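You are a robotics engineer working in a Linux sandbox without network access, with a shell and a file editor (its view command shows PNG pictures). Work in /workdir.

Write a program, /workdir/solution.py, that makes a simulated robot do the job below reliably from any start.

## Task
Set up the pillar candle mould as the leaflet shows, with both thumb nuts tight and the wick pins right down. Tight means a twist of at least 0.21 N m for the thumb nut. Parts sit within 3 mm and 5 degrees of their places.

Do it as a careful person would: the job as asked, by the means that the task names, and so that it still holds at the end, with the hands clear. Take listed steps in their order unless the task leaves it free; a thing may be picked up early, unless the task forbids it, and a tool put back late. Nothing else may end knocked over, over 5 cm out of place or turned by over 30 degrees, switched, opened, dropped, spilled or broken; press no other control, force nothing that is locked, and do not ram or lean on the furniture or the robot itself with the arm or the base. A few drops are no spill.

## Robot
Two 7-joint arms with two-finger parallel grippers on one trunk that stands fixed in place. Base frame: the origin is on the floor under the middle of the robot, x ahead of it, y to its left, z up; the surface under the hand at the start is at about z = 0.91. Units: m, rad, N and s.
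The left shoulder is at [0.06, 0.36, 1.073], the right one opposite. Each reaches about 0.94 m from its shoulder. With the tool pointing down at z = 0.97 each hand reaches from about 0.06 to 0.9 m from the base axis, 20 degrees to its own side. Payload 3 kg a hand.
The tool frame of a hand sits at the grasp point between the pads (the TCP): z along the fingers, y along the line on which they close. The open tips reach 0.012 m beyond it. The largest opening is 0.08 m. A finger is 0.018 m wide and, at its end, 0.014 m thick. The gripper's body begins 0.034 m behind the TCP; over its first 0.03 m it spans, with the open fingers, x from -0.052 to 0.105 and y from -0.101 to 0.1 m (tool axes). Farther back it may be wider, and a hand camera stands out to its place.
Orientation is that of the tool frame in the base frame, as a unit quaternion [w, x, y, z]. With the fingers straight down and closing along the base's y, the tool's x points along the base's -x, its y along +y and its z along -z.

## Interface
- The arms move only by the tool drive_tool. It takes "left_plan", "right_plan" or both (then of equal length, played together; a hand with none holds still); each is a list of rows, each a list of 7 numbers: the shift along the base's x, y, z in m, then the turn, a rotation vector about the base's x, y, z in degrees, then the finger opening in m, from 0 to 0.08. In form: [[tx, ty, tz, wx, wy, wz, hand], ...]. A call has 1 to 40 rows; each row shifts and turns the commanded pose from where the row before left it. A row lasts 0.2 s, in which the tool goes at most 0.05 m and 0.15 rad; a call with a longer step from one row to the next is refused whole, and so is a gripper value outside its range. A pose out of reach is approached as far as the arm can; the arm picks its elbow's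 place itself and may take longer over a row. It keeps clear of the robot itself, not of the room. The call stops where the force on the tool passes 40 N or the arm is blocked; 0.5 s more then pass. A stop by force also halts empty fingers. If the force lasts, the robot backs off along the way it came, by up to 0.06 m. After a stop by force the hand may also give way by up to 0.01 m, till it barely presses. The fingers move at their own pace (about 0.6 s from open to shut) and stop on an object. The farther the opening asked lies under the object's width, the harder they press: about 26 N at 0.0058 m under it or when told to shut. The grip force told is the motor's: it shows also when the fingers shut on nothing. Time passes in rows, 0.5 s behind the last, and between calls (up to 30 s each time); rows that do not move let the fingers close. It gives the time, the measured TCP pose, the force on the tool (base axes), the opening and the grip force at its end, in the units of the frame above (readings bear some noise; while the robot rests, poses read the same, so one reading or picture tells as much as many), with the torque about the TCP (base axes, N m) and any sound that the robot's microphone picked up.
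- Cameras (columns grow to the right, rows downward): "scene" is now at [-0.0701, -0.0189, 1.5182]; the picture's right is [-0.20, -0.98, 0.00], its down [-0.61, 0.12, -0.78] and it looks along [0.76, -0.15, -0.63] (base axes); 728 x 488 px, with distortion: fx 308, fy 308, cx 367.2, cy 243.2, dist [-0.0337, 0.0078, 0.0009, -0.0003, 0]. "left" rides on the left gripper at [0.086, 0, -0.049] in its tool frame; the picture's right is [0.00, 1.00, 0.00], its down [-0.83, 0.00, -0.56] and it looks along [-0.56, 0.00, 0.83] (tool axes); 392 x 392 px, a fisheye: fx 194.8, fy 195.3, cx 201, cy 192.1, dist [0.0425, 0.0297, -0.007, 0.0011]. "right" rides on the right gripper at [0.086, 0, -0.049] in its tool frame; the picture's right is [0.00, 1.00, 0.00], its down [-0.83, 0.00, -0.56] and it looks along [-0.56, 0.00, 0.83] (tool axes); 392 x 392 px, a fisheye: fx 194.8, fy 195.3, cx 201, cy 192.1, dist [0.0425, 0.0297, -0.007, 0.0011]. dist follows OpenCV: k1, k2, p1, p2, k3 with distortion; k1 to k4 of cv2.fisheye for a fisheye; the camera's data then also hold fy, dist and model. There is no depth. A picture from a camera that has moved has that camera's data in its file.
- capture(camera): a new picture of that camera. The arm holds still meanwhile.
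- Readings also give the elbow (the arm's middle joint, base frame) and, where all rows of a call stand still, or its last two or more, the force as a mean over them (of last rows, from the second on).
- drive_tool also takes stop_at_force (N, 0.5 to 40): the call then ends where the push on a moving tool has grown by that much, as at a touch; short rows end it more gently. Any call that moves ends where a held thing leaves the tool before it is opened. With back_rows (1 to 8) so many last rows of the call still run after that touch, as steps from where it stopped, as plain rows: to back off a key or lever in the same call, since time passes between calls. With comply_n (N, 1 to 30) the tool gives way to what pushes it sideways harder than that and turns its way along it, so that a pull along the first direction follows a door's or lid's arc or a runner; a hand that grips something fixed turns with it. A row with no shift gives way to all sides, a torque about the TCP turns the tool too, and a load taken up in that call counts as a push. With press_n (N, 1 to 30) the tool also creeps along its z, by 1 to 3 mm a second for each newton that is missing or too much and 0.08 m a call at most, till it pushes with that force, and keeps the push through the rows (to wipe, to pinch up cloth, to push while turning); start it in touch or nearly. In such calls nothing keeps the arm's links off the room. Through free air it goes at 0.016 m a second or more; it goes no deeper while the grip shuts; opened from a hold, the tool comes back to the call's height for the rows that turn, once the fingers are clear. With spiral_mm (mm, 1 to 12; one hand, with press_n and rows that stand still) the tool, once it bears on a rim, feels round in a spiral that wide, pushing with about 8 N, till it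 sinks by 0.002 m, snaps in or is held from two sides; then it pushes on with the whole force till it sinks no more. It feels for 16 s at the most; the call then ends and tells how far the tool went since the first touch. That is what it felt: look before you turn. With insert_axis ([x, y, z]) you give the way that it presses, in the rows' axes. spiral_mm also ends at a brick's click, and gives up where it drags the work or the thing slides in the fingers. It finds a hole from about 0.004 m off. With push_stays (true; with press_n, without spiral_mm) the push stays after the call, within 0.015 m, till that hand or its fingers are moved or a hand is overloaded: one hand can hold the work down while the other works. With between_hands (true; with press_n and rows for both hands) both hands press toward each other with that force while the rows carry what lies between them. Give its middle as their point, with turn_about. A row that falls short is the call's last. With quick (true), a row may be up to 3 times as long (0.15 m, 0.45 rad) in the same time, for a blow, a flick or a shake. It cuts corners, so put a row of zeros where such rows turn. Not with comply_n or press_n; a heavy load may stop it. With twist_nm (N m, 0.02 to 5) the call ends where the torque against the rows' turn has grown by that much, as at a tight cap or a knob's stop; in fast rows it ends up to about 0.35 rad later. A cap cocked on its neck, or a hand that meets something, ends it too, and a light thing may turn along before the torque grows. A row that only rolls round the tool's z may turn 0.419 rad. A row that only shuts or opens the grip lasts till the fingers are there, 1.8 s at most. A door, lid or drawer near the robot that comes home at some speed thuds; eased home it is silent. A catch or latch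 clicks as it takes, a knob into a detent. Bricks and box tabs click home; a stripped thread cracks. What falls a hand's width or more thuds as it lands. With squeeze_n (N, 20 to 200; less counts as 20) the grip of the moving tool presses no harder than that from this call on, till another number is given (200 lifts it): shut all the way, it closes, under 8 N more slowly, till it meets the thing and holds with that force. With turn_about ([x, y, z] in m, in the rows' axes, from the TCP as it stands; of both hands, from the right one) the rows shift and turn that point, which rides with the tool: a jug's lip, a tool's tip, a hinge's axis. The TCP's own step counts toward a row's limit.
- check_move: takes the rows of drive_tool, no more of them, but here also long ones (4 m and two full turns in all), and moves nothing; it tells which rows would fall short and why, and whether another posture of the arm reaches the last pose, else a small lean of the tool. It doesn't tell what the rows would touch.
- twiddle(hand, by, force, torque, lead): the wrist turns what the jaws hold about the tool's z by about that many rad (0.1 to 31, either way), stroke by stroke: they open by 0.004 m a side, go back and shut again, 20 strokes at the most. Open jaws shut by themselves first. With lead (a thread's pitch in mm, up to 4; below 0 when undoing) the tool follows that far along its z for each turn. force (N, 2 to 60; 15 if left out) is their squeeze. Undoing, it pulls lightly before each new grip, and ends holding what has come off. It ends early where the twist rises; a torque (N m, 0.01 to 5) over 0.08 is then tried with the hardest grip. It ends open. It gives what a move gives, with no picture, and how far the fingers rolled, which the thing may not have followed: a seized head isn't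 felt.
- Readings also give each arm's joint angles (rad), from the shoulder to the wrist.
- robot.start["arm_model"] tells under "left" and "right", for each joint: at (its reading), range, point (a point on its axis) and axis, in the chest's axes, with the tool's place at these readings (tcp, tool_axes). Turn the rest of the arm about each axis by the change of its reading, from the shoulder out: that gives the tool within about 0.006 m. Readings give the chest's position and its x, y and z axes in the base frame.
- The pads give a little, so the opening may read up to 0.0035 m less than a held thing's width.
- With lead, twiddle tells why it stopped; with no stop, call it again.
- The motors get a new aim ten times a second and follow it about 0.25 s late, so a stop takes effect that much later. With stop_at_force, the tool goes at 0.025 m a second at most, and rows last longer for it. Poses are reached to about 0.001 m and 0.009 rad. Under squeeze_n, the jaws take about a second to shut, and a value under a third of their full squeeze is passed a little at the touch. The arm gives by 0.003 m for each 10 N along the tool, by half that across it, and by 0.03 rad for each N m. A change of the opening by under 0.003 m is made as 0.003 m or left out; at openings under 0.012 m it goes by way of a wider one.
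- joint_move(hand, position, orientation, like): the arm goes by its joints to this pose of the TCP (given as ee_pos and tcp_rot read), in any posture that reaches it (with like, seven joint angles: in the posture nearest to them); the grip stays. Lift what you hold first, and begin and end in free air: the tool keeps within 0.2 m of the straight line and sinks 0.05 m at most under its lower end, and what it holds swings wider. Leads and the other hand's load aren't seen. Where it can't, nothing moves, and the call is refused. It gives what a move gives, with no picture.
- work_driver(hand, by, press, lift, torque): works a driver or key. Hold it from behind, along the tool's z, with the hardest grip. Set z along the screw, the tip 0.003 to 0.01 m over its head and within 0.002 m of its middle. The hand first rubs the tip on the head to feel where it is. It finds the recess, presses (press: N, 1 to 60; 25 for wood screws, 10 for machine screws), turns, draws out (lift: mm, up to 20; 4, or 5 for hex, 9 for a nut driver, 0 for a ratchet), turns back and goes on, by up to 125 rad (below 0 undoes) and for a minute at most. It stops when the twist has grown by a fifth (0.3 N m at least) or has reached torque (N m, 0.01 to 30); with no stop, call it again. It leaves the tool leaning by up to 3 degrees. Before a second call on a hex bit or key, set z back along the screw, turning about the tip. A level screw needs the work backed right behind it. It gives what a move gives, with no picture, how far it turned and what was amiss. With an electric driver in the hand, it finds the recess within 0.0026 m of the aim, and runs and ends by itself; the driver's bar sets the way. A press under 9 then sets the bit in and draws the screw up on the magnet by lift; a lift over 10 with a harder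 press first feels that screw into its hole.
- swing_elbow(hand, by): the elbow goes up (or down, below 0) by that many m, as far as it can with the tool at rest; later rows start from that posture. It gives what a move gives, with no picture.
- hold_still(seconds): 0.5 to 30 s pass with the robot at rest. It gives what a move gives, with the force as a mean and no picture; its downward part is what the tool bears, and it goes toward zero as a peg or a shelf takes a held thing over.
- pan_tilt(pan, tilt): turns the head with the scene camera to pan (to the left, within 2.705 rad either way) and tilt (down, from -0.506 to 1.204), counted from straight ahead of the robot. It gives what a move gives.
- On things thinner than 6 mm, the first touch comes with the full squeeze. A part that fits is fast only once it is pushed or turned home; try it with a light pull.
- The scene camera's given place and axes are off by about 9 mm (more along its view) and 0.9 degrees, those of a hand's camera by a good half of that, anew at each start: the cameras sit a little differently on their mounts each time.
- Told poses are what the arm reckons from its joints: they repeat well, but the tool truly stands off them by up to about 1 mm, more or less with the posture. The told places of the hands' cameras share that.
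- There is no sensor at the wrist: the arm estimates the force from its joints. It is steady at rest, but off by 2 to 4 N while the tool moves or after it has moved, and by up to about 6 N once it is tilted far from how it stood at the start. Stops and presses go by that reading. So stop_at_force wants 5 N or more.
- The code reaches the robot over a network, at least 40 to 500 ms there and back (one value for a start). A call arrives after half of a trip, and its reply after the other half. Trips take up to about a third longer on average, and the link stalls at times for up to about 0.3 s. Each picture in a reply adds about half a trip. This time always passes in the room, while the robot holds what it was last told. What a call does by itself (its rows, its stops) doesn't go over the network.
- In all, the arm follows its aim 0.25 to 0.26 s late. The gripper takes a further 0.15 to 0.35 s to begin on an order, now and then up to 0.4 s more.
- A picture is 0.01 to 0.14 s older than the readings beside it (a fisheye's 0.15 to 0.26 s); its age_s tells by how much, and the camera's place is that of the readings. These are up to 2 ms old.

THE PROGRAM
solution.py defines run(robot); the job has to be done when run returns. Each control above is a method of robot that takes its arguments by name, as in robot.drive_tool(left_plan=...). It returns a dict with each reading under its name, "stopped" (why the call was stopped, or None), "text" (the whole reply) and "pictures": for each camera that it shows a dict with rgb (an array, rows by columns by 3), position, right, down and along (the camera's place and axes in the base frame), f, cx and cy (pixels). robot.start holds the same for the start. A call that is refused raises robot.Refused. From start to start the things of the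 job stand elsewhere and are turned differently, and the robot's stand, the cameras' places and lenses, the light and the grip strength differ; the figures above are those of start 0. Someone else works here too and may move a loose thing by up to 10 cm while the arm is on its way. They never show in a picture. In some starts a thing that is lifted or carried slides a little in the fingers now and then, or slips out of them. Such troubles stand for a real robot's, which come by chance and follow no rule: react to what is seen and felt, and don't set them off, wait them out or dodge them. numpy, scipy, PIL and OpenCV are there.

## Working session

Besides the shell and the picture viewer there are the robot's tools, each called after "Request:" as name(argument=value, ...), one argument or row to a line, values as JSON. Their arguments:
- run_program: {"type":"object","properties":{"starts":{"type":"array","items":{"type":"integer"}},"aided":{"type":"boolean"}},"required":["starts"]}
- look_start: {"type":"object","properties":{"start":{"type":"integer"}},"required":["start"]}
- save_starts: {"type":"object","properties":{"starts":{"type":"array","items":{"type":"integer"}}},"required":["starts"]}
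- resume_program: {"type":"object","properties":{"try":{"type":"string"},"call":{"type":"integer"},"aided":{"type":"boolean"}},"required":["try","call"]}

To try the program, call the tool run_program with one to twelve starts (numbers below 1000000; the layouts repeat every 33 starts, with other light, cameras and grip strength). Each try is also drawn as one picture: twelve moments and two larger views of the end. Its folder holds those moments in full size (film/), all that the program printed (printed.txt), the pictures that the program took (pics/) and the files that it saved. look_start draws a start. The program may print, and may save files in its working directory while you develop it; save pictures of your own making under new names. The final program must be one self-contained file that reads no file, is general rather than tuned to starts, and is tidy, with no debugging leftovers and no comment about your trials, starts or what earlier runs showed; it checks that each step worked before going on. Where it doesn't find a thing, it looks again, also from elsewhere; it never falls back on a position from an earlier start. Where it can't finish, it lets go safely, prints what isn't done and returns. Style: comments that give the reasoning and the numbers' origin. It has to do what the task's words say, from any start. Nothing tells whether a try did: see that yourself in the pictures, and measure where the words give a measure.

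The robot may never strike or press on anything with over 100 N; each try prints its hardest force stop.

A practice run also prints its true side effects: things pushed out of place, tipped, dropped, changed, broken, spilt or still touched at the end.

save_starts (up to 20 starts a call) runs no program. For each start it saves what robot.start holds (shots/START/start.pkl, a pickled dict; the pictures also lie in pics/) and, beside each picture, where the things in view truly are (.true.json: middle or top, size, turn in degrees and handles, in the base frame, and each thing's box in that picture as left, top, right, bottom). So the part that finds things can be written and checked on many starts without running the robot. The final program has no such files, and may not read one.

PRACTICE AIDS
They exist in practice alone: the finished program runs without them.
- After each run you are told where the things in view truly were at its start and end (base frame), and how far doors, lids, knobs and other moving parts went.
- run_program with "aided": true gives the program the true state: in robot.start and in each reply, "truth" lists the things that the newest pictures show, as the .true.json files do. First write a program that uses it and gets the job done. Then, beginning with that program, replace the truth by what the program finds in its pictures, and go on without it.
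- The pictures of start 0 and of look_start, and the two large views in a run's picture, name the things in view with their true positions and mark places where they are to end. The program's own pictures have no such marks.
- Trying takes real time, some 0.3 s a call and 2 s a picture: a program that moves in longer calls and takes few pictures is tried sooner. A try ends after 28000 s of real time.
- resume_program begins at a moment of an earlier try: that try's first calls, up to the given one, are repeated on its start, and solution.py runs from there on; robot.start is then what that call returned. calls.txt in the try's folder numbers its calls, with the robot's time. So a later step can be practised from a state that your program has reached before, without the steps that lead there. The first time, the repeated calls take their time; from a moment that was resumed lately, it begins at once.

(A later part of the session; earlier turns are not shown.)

Request:
run_program(
  starts=[318,319,320,321,322,323,324,325,326,327,328,329],
)

```text
start 318: the program ran to its end; ended at 1091 s after 636 calls; force stops 0; side effects: none; picture: runs/063_start318/film.png
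truly, at the start (base frame, m): mould plate middle [0.699, -0.248, 0.978], turned -93.0 degrees; red silicone cone middle [0.741, -0.045, 0.922], turned 82.0 degrees; narrow mould tube middle [0.825, -0.023, 0.95], turned -161.0 degrees; yellow silicone cone middle [0.797, -0.357, 0.922], turned 5.0 degrees; medium mould tube middle [0.703, 0.045, 0.95], turned 80.0 degrees; blue silicone cone middle [0.806, -0.122, 0.922], turned 85.0 degrees; wide mould tube middle [0.812, 0.084, 0.95], turned -23.0 degrees; clamp bar middle [0.581, -0.206, 0.916], turned -78.0 degrees; wick pin middle [0.757, -0.456, 0.977], turned 15.0 degrees; wick pin middle [0.77, -0.504, 0.977], turned 15.0 degrees; wick pin middle [0.781, -0.545, 0.977], turned 15.0 degrees; thumb nut middle [0.675, -0.42, 0.917], turned -110.0 degrees; thumb nut middle [0.609, -0.568, 0.917], turned 176.0 degrees
truly, at the end (base frame, m): mould plate middle [0.699, -0.249, 0.978], turned -92.0 degrees; red silicone cone middle [0.701, -0.184, 0.934], turned -116.0 degrees; narrow mould tube middle [0.7, -0.184, 0.976], turned -44.0 degrees; yellow silicone cone middle [0.699, -0.249, 0.934], turned 14.0 degrees; medium mould tube middle [0.699, -0.249, 0.976], turned 6.0 degrees; blue silicone cone middle [0.697, -0.313, 0.934], turned -64.0 degrees; wide mould tube middle [0.697, -0.313, 0.976], turned 170.0 degrees; clamp bar middle [0.699, -0.249, 1.022], turned -92.0 degrees; wick pin middle [0.701, -0.185, 0.987], turned 110.0 degrees; wick pin middle [0.7, -0.249, 0.987], turned 72.0 degrees; wick pin middle [0.697, -0.313, 0.987], turned 87.0 degrees; thumb nut middle [0.703, -0.143, 1.035], turned -8.0 degrees; thumb nut middle [0.695, -0.354, 1.035], turned -163.0 degrees
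truly, parts that move: sink unit cupboard door turns from 0 (shut) to 94 (open) degrees: 0 at the start, 0 to 0 on the way, 0 at the end
The nuts hold 0.36 and 0.29 N m.
The mould is set up.

start 319: the program ran to its end; ended at 1148 s after 686 calls; force stops 0; side effects: none; picture: runs/063_start319/film.png
truly, at the start (base frame, m): mould plate middle [0.649, -0.191, 0.978], turned 89.0 degrees; red silicone cone middle [0.652, -0.003, 0.922], turned 138.0 degrees; narrow mould tube middle [0.839, 0.112, 0.95], turned 108.0 degrees; yellow silicone cone middle [0.778, -0.169, 0.922], turned -177.0 degrees; medium mould tube middle [0.53, 0.0, 0.95], turned -43.0 degrees; blue silicone cone middle [0.791, -0.074, 0.922], turned 56.0 degrees; wide mould tube middle [0.727, 0.1, 0.95], turned -132.0 degrees; clamp bar middle [0.532, -0.213, 0.916], turned -106.0 degrees; wick pin middle [0.694, -0.41, 0.977], turned 25.0 degrees; wick pin middle [0.715, -0.455, 0.977], turned 25.0 degrees; wick pin middle [0.733, -0.493, 0.977], turned 25.0 degrees; thumb nut middle [0.566, -0.397, 0.917], turned 26.0 degrees; thumb nut middle [0.541, -0.548, 0.917], turned -86.0 degrees; pin holder middle [0.714, -0.453, 0.932], turned -65.0 degrees
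truly, at the end (base frame, m): mould plate middle [0.648, -0.191, 0.978], turned 89.0 degrees; red silicone cone middle [0.647, -0.255, 0.934], turned 132.0 degrees; narrow mould tube middle [0.647, -0.255, 0.976], turned -159.0 degrees; yellow silicone cone middle [0.648, -0.192, 0.934], turned 140.0 degrees; medium mould tube middle [0.648, -0.192, 0.976], turned -65.0 degrees; blue silicone cone middle [0.648, -0.127, 0.934], turned -148.0 degrees; wide mould tube middle [0.648, -0.126, 0.976], turned -33.0 degrees; clamp bar middle [0.648, -0.192, 1.022], turned -91.0 degrees; wick pin middle [0.647, -0.255, 0.987], turned 89.0 degrees; wick pin middle [0.648, -0.192, 0.987], turned 89.0 degrees; wick pin middle [0.649, -0.128, 0.987], turned 89.0 degrees; thumb nut middle [0.646, -0.297, 1.035], turned 6.0 degrees; thumb nut middle [0.649, -0.085, 1.035], turned -44.0 degrees
truly, parts that move: sink unit cupboard door turns from 0 (shut) to 94 (open) degrees: 0 at the start, 0 to 0 on the way, 0 at the end
Trying again: the nut is not where it was.
The nuts hold 0.39 and 0.40 N m.
The mould is set up.

start 320: the program ran to its end; ended at 1098 s after 753 calls; force stops 0; side effects: none; picture: runs/063_start320/film.png
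truly, at the start (base frame, m): mould plate middle [0.678, -0.175, 0.978], turned -90.0 degrees; red silicone cone middle [0.573, 0.074, 0.922], turned -160.0 degrees; narrow mould tube middle [0.653, 0.083, 0.95], turned -159.0 degrees; yellow silicone cone middle [0.874, 0.087, 0.922], turned 2.0 degrees; medium mould tube middle [0.794, 0.09, 0.95], turned -8.0 degrees; blue silicone cone middle [0.744, 0.002, 0.922], turned 31.0 degrees; wide mould tube middle [0.771, -0.145, 0.95], turned 82.0 degrees; clamp bar middle [0.54, -0.511, 0.916], turned 89.0 degrees; wick pin middle [0.698, -0.391, 0.977], turned 22.0 degrees; wick pin middle [0.717, -0.437, 0.977], turned 22.0 degrees; wick pin middle [0.732, -0.476, 0.977], turned 22.0 degrees; thumb nut middle [0.555, -0.221, 0.917], turned -77.0 degrees; thumb nut middle [0.597, -0.482, 0.917], turned -51.0 degrees; pin holder middle [0.716, -0.435, 0.932], turned -68.0 degrees
truly, at the end (base frame, m): mould plate middle [0.68, -0.175, 0.978], turned -89.0 degrees; red silicone cone middle [0.679, -0.11, 0.934], turned 10.0 degrees; narrow mould tube middle [0.679, -0.11, 0.976], turned 43.0 degrees; yellow silicone cone middle [0.68, -0.175, 0.934], turned 40.0 degrees; medium mould tube middle [0.68, -0.175, 0.976], turned 45.0 degrees; blue silicone cone middle [0.681, -0.238, 0.934], turned -93.0 degrees; wide mould tube middle [0.681, -0.238, 0.976], turned -11.0 degrees; clamp bar middle [0.68, -0.175, 1.022], turned -89.0 degrees; wick pin middle [0.679, -0.111, 0.987], turned 91.0 degrees; wick pin middle [0.681, -0.175, 0.987], turned 89.0 degrees; wick pin middle [0.681, -0.238, 0.987], turned 91.0 degrees; thumb nut middle [0.681, -0.281, 1.035], turned -73.0 degrees; thumb nut middle [0.678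, -0.069, 1.035], turned -58.0 degrees
truly, parts that move: sink unit cupboard door turns from 0 (shut) to 94 (open) degrees: 0 at the start, 0 to 0 on the way, 0 at the end
The nuts hold 0.34 and 0.38 N m.
The mould is set up.

start 321: the program ran to its end; ended at 1089 s after 673 calls; force stops 0; side effects: none; picture: runs/063_start321/film.png
truly, at the start (base frame, m): mould plate middle [0.774, -0.479, 0.978], turned -92.0 degrees; red silicone cone middle [0.702, -0.064, 0.922], turned 160.0 degrees; narrow mould tube middle [0.59, 0.111, 0.95], turned 16.0 degrees; yellow silicone cone middle [0.756, -0.162, 0.922], turned -135.0 degrees; medium mould tube middle [0.821, 0.104, 0.95], turned -82.0 degrees; blue silicone cone middle [0.614, 0.018, 0.922], turned 118.0 degrees; wide mould tube middle [0.678, 0.123, 0.95], turned -94.0 degrees; clamp bar middle [0.532, -0.237, 0.916], turned -93.0 degrees; wick pin middle [0.656, -0.302, 0.977], turned -28.0 degrees; wick pin middle [0.633, -0.346, 0.977], turned -28.0 degrees; wick pin middle [0.614, -0.384, 0.977], turned -28.0 degrees; thumb nut middle [0.58, -0.475, 0.917], turned -77.0 degrees; thumb nut middle [0.684, -0.574, 0.917], turned 180.0 degrees; pin holder middle [0.634, -0.345, 0.932], turned -118.0 degrees
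truly, at the end (base frame, m): mould plate middle [0.765, -0.479, 0.978], turned -92.0 degrees; red silicone cone middle [0.767, -0.415, 0.934], turned 31.0 degrees; narrow mould tube middle [0.767, -0.415, 0.976], turned -98.0 degrees; yellow silicone cone middle [0.765, -0.479, 0.934], turned -156.0 degrees; medium mould tube middle [0.764, -0.479, 0.976], turned 2.0 degrees; blue silicone cone middle [0.763, -0.543, 0.934], turned 97.0 degrees; wide mould tube middle [0.763, -0.543, 0.976], turned -126.0 degrees; clamp bar middle [0.765, -0.479, 1.022], turned -92.0 degrees; wick pin middle [0.763, -0.544, 0.987], turned 90.0 degrees; wick pin middle [0.767, -0.415, 0.987], turned 88.0 degrees; wick pin middle [0.765, -0.48, 0.987], turned 88.0 degrees; thumb nut middle [0.77, -0.373, 1.035], turned -121.0 degrees; thumb nut middle [0.761, -0.585, 1.035], turned -177.0 degrees; pin holder middle [0.635, -0.343, 0.932], turned -117.0 degrees
truly, parts that move: sink unit cupboard door turns from 0 (shut) to 94 (open) degrees: 0 at the start, 0 to 0 on the way, 0 at the end
Trying again: the wide tube is not where it was.
The nuts hold 0.42 and 0.55 N m.
The mould is set up.

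start 322: the program ran to its end; ended at 1050 s after 626 calls; force stops 0; side effects: none; picture: runs/063_start322/film.png
truly, at the start (base frame, m): mould plate middle [0.731, -0.187, 0.978], turned -31.0 degrees; red silicone cone middle [0.768, 0.05, 0.922], turned -24.0 degrees; narrow mould tube middle [0.588, 0.13, 0.95], turned -9.0 degrees; yellow silicone cone middle [0.814, -0.033, 0.922], turned -133.0 degrees; medium mould tube middle [0.829, 0.149, 0.95], turned -8.0 degrees; blue silicone cone middle [0.584, 0.036, 0.922], turned 136.0 degrees; wide mould tube middle [0.674, 0.132, 0.95], turned 68.0 degrees; clamp bar middle [0.564, -0.25, 0.916], turned -94.0 degrees; wick pin middle [0.72, -0.419, 0.977], turned 22.0 degrees; wick pin middle [0.739, -0.465, 0.977], turned 22.0 degrees; wick pin middle [0.756, -0.504, 0.977], turned 22.0 degrees; thumb nut middle [0.644, -0.334, 0.917], turned 31.0 degrees; thumb nut middle [0.649, -0.538, 0.917], turned -30.0 degrees; pin holder middle [0.739, -0.463, 0.932], turned -68.0 degrees
truly, at the end (base frame, m): mould plate middle [0.731, -0.191, 0.978], turned -32.0 degrees; red silicone cone middle [0.676, -0.158, 0.934], turned 151.0 degrees; narrow mould tube middle [0.676, -0.158, 0.976], turned -125.0 degrees; yellow silicone cone middle [0.73, -0.191, 0.934], turned 133.0 degrees; medium mould tube middle [0.73, -0.192, 0.976], turned 49.0 degrees; blue silicone cone middle [0.785, -0.226, 0.934], turned -170.0 degrees; wide mould tube middle [0.786, -0.226, 0.976], turned -8.0 degrees; clamp bar middle [0.731, -0.192, 1.022], turned -32.0 degrees; wick pin middle [0.677, -0.158, 0.987], turned 149.0 degrees; wick pin middle [0.731, -0.192, 0.987], turned 148.0 degrees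; wick pin middle [0.786, -0.226, 0.987], turned 148.0 degrees; thumb nut middle [0.641, -0.135, 1.035], turned -50.0 degrees; thumb nut middle [0.821, -0.247, 1.035], turned -5.0 degrees
truly, parts that move: sink unit cupboard door turns from 0 (shut) to 94 (open) degrees: 0 at the start, 0 to 0 on the way, 0 at the end
The nuts hold 0.38 and 0.27 N m.
The mould is set up.

start 323: the program ran to its end; ended at 289 s after 207 calls; force stops 0; side effects: none; picture: runs/063_start323/film.png
truly, at the start (base frame, m): mould plate middle [0.725, -0.241, 0.978], turned -91.0 degrees; red silicone cone middle [0.822, -0.221, 0.922], turned -17.0 degrees; narrow mould tube middle [0.928, 0.038, 0.95], turned -67.0 degrees; yellow silicone cone middle [0.63, 0.004, 0.922], turned 8.0 degrees; medium mould tube middle [0.629, 0.111, 0.95], turned -151.0 degrees; blue silicone cone middle [0.726, -0.046, 0.922], turned -149.0 degrees; wide mould tube middle [0.761, 0.085, 0.95], turned -51.0 degrees; clamp bar middle [0.574, -0.226, 0.916], turned -81.0 degrees; wick pin middle [0.77, -0.453, 0.977], turned -22.0 degrees; wick pin middle [0.752, -0.499, 0.977], turned -22.0 degrees; wick pin middle [0.736, -0.539, 0.977], turned -22.0 degrees; thumb nut middle [0.611, -0.433, 0.917], turned 52.0 degrees; thumb nut middle [0.666, -0.496, 0.917], turned 42.0 degrees
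truly, at the end (base frame, m): mould plate middle [0.725, -0.241, 0.978], turned -91.0 degrees; red silicone cone middle [0.727, -0.176, 0.934], turned 145.0 degrees; narrow mould tube middle [0.985, 0.048, 0.95], turned -78.0 degrees; yellow silicone cone middle [0.725, -0.24, 0.934], turned -14.0 degrees; medium mould tube middle [0.629, 0.111, 0.95], turned -151.0 degrees; blue silicone cone middle [0.724, -0.305, 0.934], turned -157.0 degrees; wide mould tube middle [0.761, 0.085, 0.95], turned -51.0 degrees; clamp bar middle [0.574, -0.226, 0.916], turned -81.0 degrees; wick pin middle [0.77, -0.453, 0.977], turned -22.0 degrees; wick pin middle [0.752, -0.499, 0.977], turned -22.0 degrees; wick pin middle [0.736, -0.539, 0.977], turned -22.0 degrees; thumb nut middle [0.611, -0.433, 0.917], turned 52.0 degrees; thumb nut middle [0.666, -0.496, 0.917], turned 42.0 degrees
Trying again: the narrow tube is not where it was.
Stopping: neither hand can get at the narrow tube.
Not done: narrow tube, medium tube, wide tube, bar, nut, nut, pin, pin, pin, tightening the nuts

start 324: the program ran to its end; ended at 914 s after 618 calls; force stops 0; side effects: none; picture: runs/063_start324/film.png
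truly, at the start (base frame, m): mould plate middle [0.678, -0.175, 0.978], turned -90.0 degrees; red silicone cone middle [0.65, 0.08, 0.922], turned -98.0 degrees; narrow mould tube middle [0.834, 0.061, 0.95], turned -125.0 degrees; yellow silicone cone middle [0.806, -0.259, 0.922], turned -101.0 degrees; medium mould tube middle [0.549, 0.092, 0.95], turned -110.0 degrees; blue silicone cone middle [0.56, 0.007, 0.922], turned 4.0 degrees; wide mould tube middle [0.76, 0.166, 0.95], turned -104.0 degrees; clamp bar middle [0.559, -0.2, 0.916], turned 64.0 degrees; wick pin middle [0.667, -0.396, 0.977], turned 31.0 degrees; wick pin middle [0.692, -0.438, 0.977], turned 31.0 degrees; wick pin middle [0.714, -0.475, 0.977], turned 31.0 degrees; thumb nut middle [0.579, -0.406, 0.917], turned -17.0 degrees; thumb nut middle [0.596, -0.493, 0.917], turned 22.0 degrees; pin holder middle [0.691, -0.437, 0.932], turned -59.0 degrees
truly, at the end (base frame, m): mould plate middle [0.678, -0.175, 0.978], turned -90.0 degrees; red silicone cone middle [0.679, -0.112, 0.934], turned 45.0 degrees; narrow mould tube middle [0.679, -0.112, 0.976], turned -14.0 degrees; yellow silicone cone middle [0.678, -0.176, 0.934], turned -17.0 degrees; medium mould tube middle [0.678, -0.175, 0.976], turned -136.0 degrees; blue silicone cone middle [0.677, -0.24, 0.934], turned 94.0 degrees; wide mould tube middle [0.678, -0.24, 0.976], turned 86.0 degrees; clamp bar middle [0.679, -0.175, 1.022], turned 90.0 degrees; wick pin middle [0.679, -0.112, 0.987], turned 117.0 degrees; wick pin middle [0.678, -0.175, 0.987], turned 89.0 degrees; wick pin middle [0.678, -0.239, 0.987], turned 90.0 degrees; thumb nut middle [0.679, -0.069, 1.035], turned -24.0 degrees; thumb nut middle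 [0.677, -0.281, 1.035], turned 38.0 degrees
truly, parts that move: sink unit cupboard door turns from 0 (shut) to 94 (open) degrees: 0 at the start, 0 to 0 on the way, 0 at the end
The nuts hold 0.50 and 0.39 N m.
The mould is set up.

start 325: the program ran to its end; ended at 1058 s after 701 calls; force stops 0; side effects: none; picture: runs/063_start325/film.png
truly, at the start (base frame, m): mould plate middle [0.688, -0.187, 0.978], turned -91.0 degrees; red silicone cone middle [0.84, 0.161, 0.922], turned 42.0 degrees; narrow mould tube middle [0.857, 0.079, 0.95], turned 106.0 degrees; yellow silicone cone middle [0.794, -0.055, 0.922], turned 169.0 degrees; medium mould tube middle [0.544, 0.115, 0.95], turned -114.0 degrees; blue silicone cone middle [0.551, 0.012, 0.922], turned -72.0 degrees; wide mould tube middle [0.671, 0.062, 0.95], turned 130.0 degrees; clamp bar middle [0.554, -0.177, 0.916], turned -102.0 degrees; wick pin middle [0.693, -0.418, 0.977], turned -17.0 degrees; wick pin middle [0.679, -0.465, 0.977], turned -17.0 degrees; wick pin middle [0.666, -0.506, 0.977], turned -17.0 degrees; thumb nut middle [0.551, -0.36, 0.917], turned -18.0 degrees; thumb nut middle [0.581, -0.483, 0.917], turned -77.0 degrees; pin holder middle [0.679, -0.464, 0.932], turned -107.0 degrees
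truly, at the end (base frame, m): mould plate middle [0.688, -0.188, 0.978], turned -91.0 degrees; red silicone cone middle [0.689, -0.124, 0.934], turned -165.0 degrees; narrow mould tube middle [0.689, -0.123, 0.976], turned 85.0 degrees; yellow silicone cone middle [0.688, -0.188, 0.934], turned 18.0 degrees; medium mould tube middle [0.689, -0.188, 0.976], turned -143.0 degrees; blue silicone cone middle [0.688, -0.252, 0.934], turned -86.0 degrees; wide mould tube middle [0.688, -0.252, 0.976], turned 82.0 degrees; clamp bar middle [0.689, -0.188, 1.022], turned -91.0 degrees; wick pin middle [0.689, -0.124, 0.987], turned 89.0 degrees; wick pin middle [0.688, -0.252, 0.987], turned 89.0 degrees; wick pin middle [0.688, -0.188, 0.987], turned 88.0 degrees; thumb nut middle [0.69, -0.082, 1.035], turned -10.0 degrees; thumb nut middle [0.686, -0.294, 1.035], turned -54.0 degrees; pin holder middle [0.68, -0.463, 0.932], turned -107.0 degrees
truly, parts that move: sink unit cupboard door turns from 0 (shut) to 94 (open) degrees: 0 at the start, 0 to 0 on the way, 0 at the end
The nuts hold 0.48 and 0.40 N m.
The mould is set up.

start 326: the program ran to its end; ended at 970 s after 591 calls; force stops 0; side effects: none; picture: runs/063_start326/film.png
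truly, at the start (base frame, m): mould plate middle [0.666, -0.201, 0.978], turned -88.0 degrees; red silicone cone middle [0.767, -0.068, 0.922], turned -115.0 degrees; narrow mould tube middle [0.796, 0.134, 0.95], turned 33.0 degrees; yellow silicone cone middle [0.742, 0.018, 0.922], turned 14.0 degrees; medium mould tube middle [0.56, 0.123, 0.95], turned -57.0 degrees; blue silicone cone middle [0.654, -0.001, 0.922], turned -58.0 degrees; wide mould tube middle [0.651, 0.113, 0.95], turned -135.0 degrees; clamp bar middle [0.544, -0.062, 0.916], turned -70.0 degrees; wick pin middle [0.712, -0.384, 0.977], turned -27.0 degrees; wick pin middle [0.689, -0.428, 0.977], turned -27.0 degrees; wick pin middle [0.67, -0.466, 0.977], turned -27.0 degrees; thumb nut middle [0.52, -0.225, 0.917], turned 174.0 degrees; thumb nut middle [0.585, -0.518, 0.917], turned -13.0 degrees; pin holder middle [0.69, -0.427, 0.932], turned -117.0 degrees
truly, at the end (base frame, m): mould plate middle [0.666, -0.201, 0.978], turned -88.0 degrees; red silicone cone middle [0.664, -0.138, 0.934], turned 47.0 degrees; narrow mould tube middle [0.664, -0.138, 0.976], turned 140.0 degrees; yellow silicone cone middle [0.666, -0.201, 0.934], turned -104.0 degrees; medium mould tube middle [0.666, -0.201, 0.976], turned -110.0 degrees; blue silicone cone middle [0.668, -0.265, 0.934], turned -72.0 degrees; wide mould tube middle [0.669, -0.265, 0.976], turned 148.0 degrees; clamp bar middle [0.666, -0.202, 1.022], turned -88.0 degrees; wick pin middle [0.664, -0.138, 0.987], turned 93.0 degrees; wick pin middle [0.667, -0.201, 0.987], turned 92.0 degrees; wick pin middle [0.668, -0.265, 0.987], turned 92.0 degrees; thumb nut middle [0.663, -0.096, 1.035], turned 111.0 degrees; thumb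 nut middle [0.669, -0.307, 1.035], turned 7.0 degrees
truly, parts that move: sink unit cupboard door turns from 0 (shut) to 94 (open) degrees: 0 at the start, 0 to 0 on the way, 0 at the end
The nuts hold 0.43 and 0.42 N m.
The mould is set up.

start 327: the program ran to its end; ended at 1137 s after 711 calls; force stops 0; side effects: none; picture: runs/063_start327/film.png
truly, at the start (base frame, m): mould plate middle [0.667, -0.169, 0.978], turned -89.0 degrees; red silicone cone middle [0.759, -0.003, 0.922], turned 6.0 degrees; narrow mould tube middle [0.648, 0.023, 0.95], turned 20.0 degrees; yellow silicone cone middle [0.788, -0.155, 0.922], turned -71.0 degrees; medium mould tube middle [0.613, 0.096, 0.95], turned 178.0 degrees; blue silicone cone middle [0.534, 0.028, 0.922], turned -107.0 degrees; wide mould tube middle [0.708, 0.131, 0.95], turned 56.0 degrees; clamp bar middle [0.542, -0.197, 0.916], turned 77.0 degrees; wick pin middle [0.762, -0.289, 0.977], turned 20.0 degrees; wick pin middle [0.779, -0.336, 0.977], turned 20.0 degrees; wick pin middle [0.793, -0.376, 0.977], turned 20.0 degrees; thumb nut middle [0.647, -0.411, 0.917], turned 16.0 degrees; thumb nut middle [0.664, -0.495, 0.917], turned -156.0 degrees; pin holder middle [0.778, -0.334, 0.932], turned -70.0 degrees
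truly, at the end (base frame, m): mould plate middle [0.667, -0.17, 0.978], turned -90.0 degrees; red silicone cone middle [0.666, -0.106, 0.934], turned 148.0 degrees; narrow mould tube middle [0.667, -0.106, 0.976], turned -107.0 degrees; yellow silicone cone middle [0.667, -0.17, 0.934], turned -150.0 degrees; medium mould tube middle [0.667, -0.171, 0.976], turned 155.0 degrees; blue silicone cone middle [0.667, -0.235, 0.934], turned -30.0 degrees; wide mould tube middle [0.667, -0.235, 0.976], turned -106.0 degrees; clamp bar middle [0.667, -0.17, 1.022], turned 90.0 degrees; wick pin middle [0.667, -0.107, 0.987], turned 90.0 degrees; wick pin middle [0.667, -0.171, 0.987], turned -91.0 degrees; wick pin middle [0.667, -0.235, 0.987], turned -90.0 degrees; thumb nut middle [0.667, -0.064, 1.035], turned -2.0 degrees; thumb nut middle [0.667, -0.276, 1.035], turned -140.0 degrees
truly, parts that move: sink unit cupboard door turns from 0 (shut) to 94 (open) degrees: 0 at the start, 0 to 0 on the way, 0 at the end
Trying again: the wide tube slipped out of the fingers.
The nuts hold 0.44 and 0.32 N m.
The mould is set up.

start 328: the program ran to its end; ended at 1082 s after 667 calls; force stops 0; side effects: none; picture: runs/063_start328/film.png
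truly, at the start (base frame, m): mould plate middle [0.717, -0.199, 0.978], turned 93.0 degrees; red silicone cone middle [0.608, -0.196, 0.922], turned -67.0 degrees; narrow mould tube middle [0.726, -0.02, 0.95], turned 15.0 degrees; yellow silicone cone middle [0.889, 0.101, 0.922], turned -116.0 degrees; medium mould tube middle [0.572, 0.112, 0.95], turned 18.0 degrees; blue silicone cone middle [0.579, -0.007, 0.922], turned -150.0 degrees; wide mould tube middle [0.721, 0.082, 0.95], turned 59.0 degrees; clamp bar middle [0.533, -0.208, 0.916], turned -91.0 degrees; wick pin middle [0.708, -0.385, 0.977], turned -24.0 degrees; wick pin middle [0.688, -0.431, 0.977], turned -24.0 degrees; wick pin middle [0.671, -0.469, 0.977], turned -24.0 degrees; thumb nut middle [0.603, -0.276, 0.917], turned 113.0 degrees; thumb nut middle [0.588, -0.501, 0.917], turned -42.0 degrees; pin holder middle [0.689, -0.429, 0.932], turned -114.0 degrees
truly, at the end (base frame, m): mould plate middle [0.718, -0.2, 0.978], turned 93.0 degrees; red silicone cone middle [0.721, -0.263, 0.934], turned -67.0 degrees; narrow mould tube middle [0.721, -0.263, 0.976], turned -40.0 degrees; yellow silicone cone middle [0.717, -0.2, 0.934], turned -46.0 degrees; medium mould tube middle [0.718, -0.2, 0.976], turned -11.0 degrees; blue silicone cone middle [0.714, -0.135, 0.934], turned 74.0 degrees; wide mould tube middle [0.714, -0.135, 0.976], turned 164.0 degrees; clamp bar middle [0.717, -0.2, 1.022], turned -87.0 degrees; wick pin middle [0.721, -0.264, 0.987], turned 94.0 degrees; wick pin middle [0.717, -0.2, 0.987], turned 93.0 degrees; wick pin middle [0.713, -0.136, 0.987], turned 94.0 degrees; thumb nut middle [0.723, -0.305, 1.035], turned 26.0 degrees; thumb nut middle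 [0.712, -0.094, 1.035], turned -37.0 degrees
truly, parts that move: sink unit cupboard door turns from 0 (shut) to 94 (open) degrees: 0 at the start, 0 to 0 on the way, 0 at the end
The nuts hold 0.52 and 0.53 N m.
The mould is set up.

start 329: the program ran to its end; ended at 1288 s after 733 calls; force stops 0; side effects: none; picture: runs/063_start329/film.png
truly, at the start (base frame, m): mould plate middle [0.675, -0.231, 0.978], turned -82.0 degrees; red silicone cone middle [0.786, -0.205, 0.922], turned 145.0 degrees; narrow mould tube middle [0.668, 0.086, 0.95], turned -159.0 degrees; yellow silicone cone middle [0.864, 0.077, 0.922], turned 42.0 degrees; medium mould tube middle [0.768, 0.082, 0.95], turned -25.0 degrees; blue silicone cone middle [0.598, -0.034, 0.922], turned 27.0 degrees; wide mould tube middle [0.774, -0.018, 0.95], turned 160.0 degrees; clamp bar middle [0.545, -0.265, 0.916], turned 76.0 degrees; wick pin middle [0.741, -0.419, 0.977], turned -23.0 degrees; wick pin middle [0.722, -0.464, 0.977], turned -23.0 degrees; wick pin middle [0.706, -0.503, 0.977], turned -23.0 degrees; thumb nut middle [0.534, -0.448, 0.917], turned 25.0 degrees; thumb nut middle [0.595, -0.588, 0.917], turned -110.0 degrees; pin holder middle [0.723, -0.463, 0.932], turned -113.0 degrees
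truly, at the end (base frame, m): mould plate middle [0.674, -0.231, 0.978], turned -81.0 degrees; red silicone cone middle [0.664, -0.168, 0.934], turned -37.0 degrees; narrow mould tube middle [0.664, -0.168, 0.976], turned 37.0 degrees; yellow silicone cone middle [0.674, -0.232, 0.934], turned 127.0 degrees; medium mould tube middle [0.674, -0.232, 0.976], turned -9.0 degrees; blue silicone cone middle [0.684, -0.295, 0.934], turned 34.0 degrees; wide mould tube middle [0.685, -0.295, 0.976], turned 37.0 degrees; clamp bar middle [0.674, -0.231, 1.022], turned 99.0 degrees; wick pin middle [0.674, -0.231, 0.987], turned 99.0 degrees; wick pin middle [0.665, -0.168, 0.987], turned 83.0 degrees; wick pin middle [0.685, -0.294, 0.987], turned 86.0 degrees; thumb nut middle [0.658, -0.127, 1.035], turned 16.0 degrees; thumb nut middle [0.69, -0.336, 1.035], turned -85.0 degrees
truly, parts that move: sink unit cupboard door turns from 0 (shut) to 94 (open) degrees: 0 at the start, 0 to 0 on the way, 0 at the end
The nuts hold 0.40 and 0.34 N m.
The mould is set up.
```

```bash
cd /workdir && cmp solution.py bak/final_063.py && cmp solution.py runs/063_start329/solution.py && echo "solution.py = tested build"; grep -c -E "note\(|traceback|open\(|imwrite|pickle" solution.py; grep -n -i -E "#.*(trial|start [0-9]|earlier run)" solution.py; python3 -c "
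import numpy as np
for s in ((0.06,0.36,1.073),(0.06,-0.36,1.073)): print(np.linalg.norm(np.subtract((0.985,0.048,0.97),s)).round(3))
import cv2
a=[cv2.imread(f'runs/063_start{n}/film.png')[600:] for n in (323,329)]
cv2.imwrite('view/m.png',np.vstack(a))"; grep -h "nuts hold" runs/063_start*/printed.txt
```

```text
solution.py = tested build
0
0.982
1.016
The nuts hold 0.36 and 0.29 N m.
The nuts hold 0.39 and 0.40 N m.
The nuts hold 0.34 and 0.38 N m.
The nuts hold 0.42 and 0.55 N m.
The nuts hold 0.38 and 0.27 N m.
The nuts hold 0.50 and 0.39 N m.
The nuts hold 0.48 and 0.40 N m.
The nuts hold 0.43 and 0.42 N m.
The nuts hold 0.44 and 0.32 N m.
The nuts hold 0.52 and 0.53 N m.
The nuts hold 0.40 and 0.34 N m.
```

View /workdir/view/m.png

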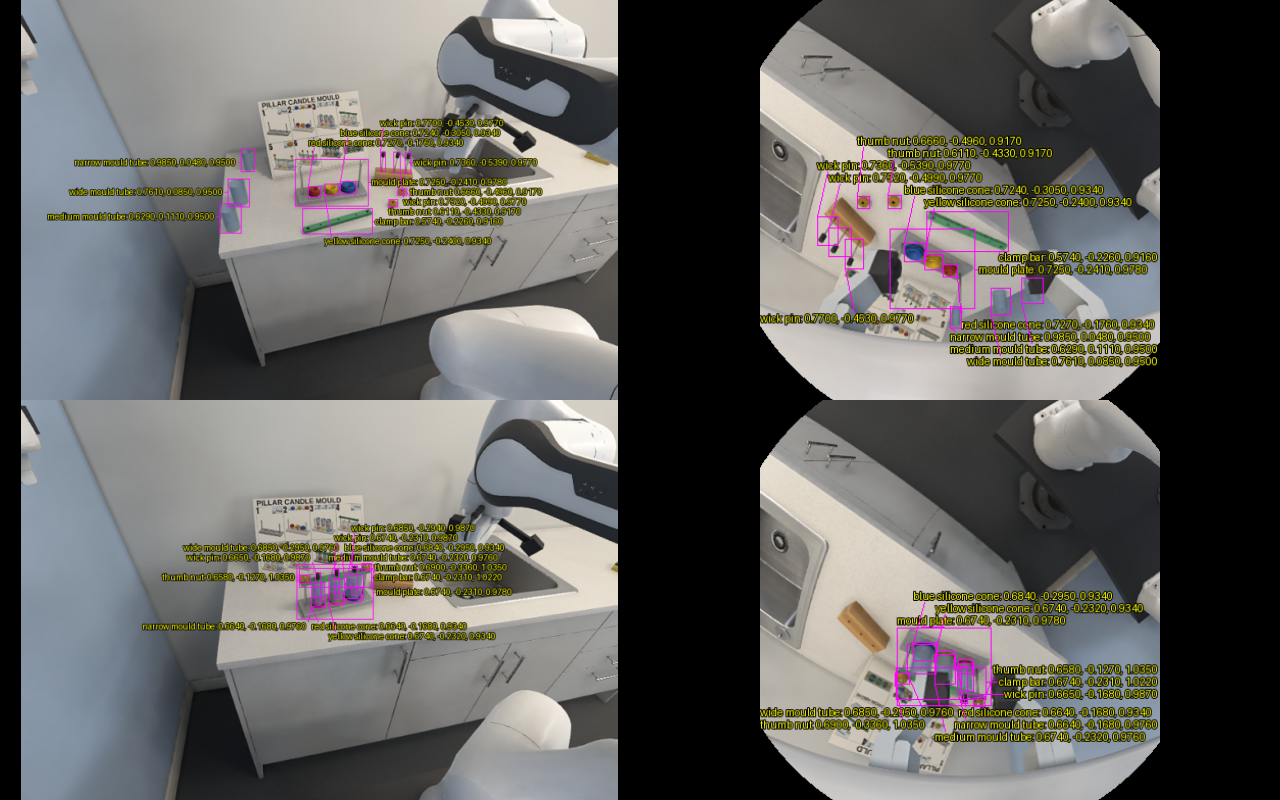

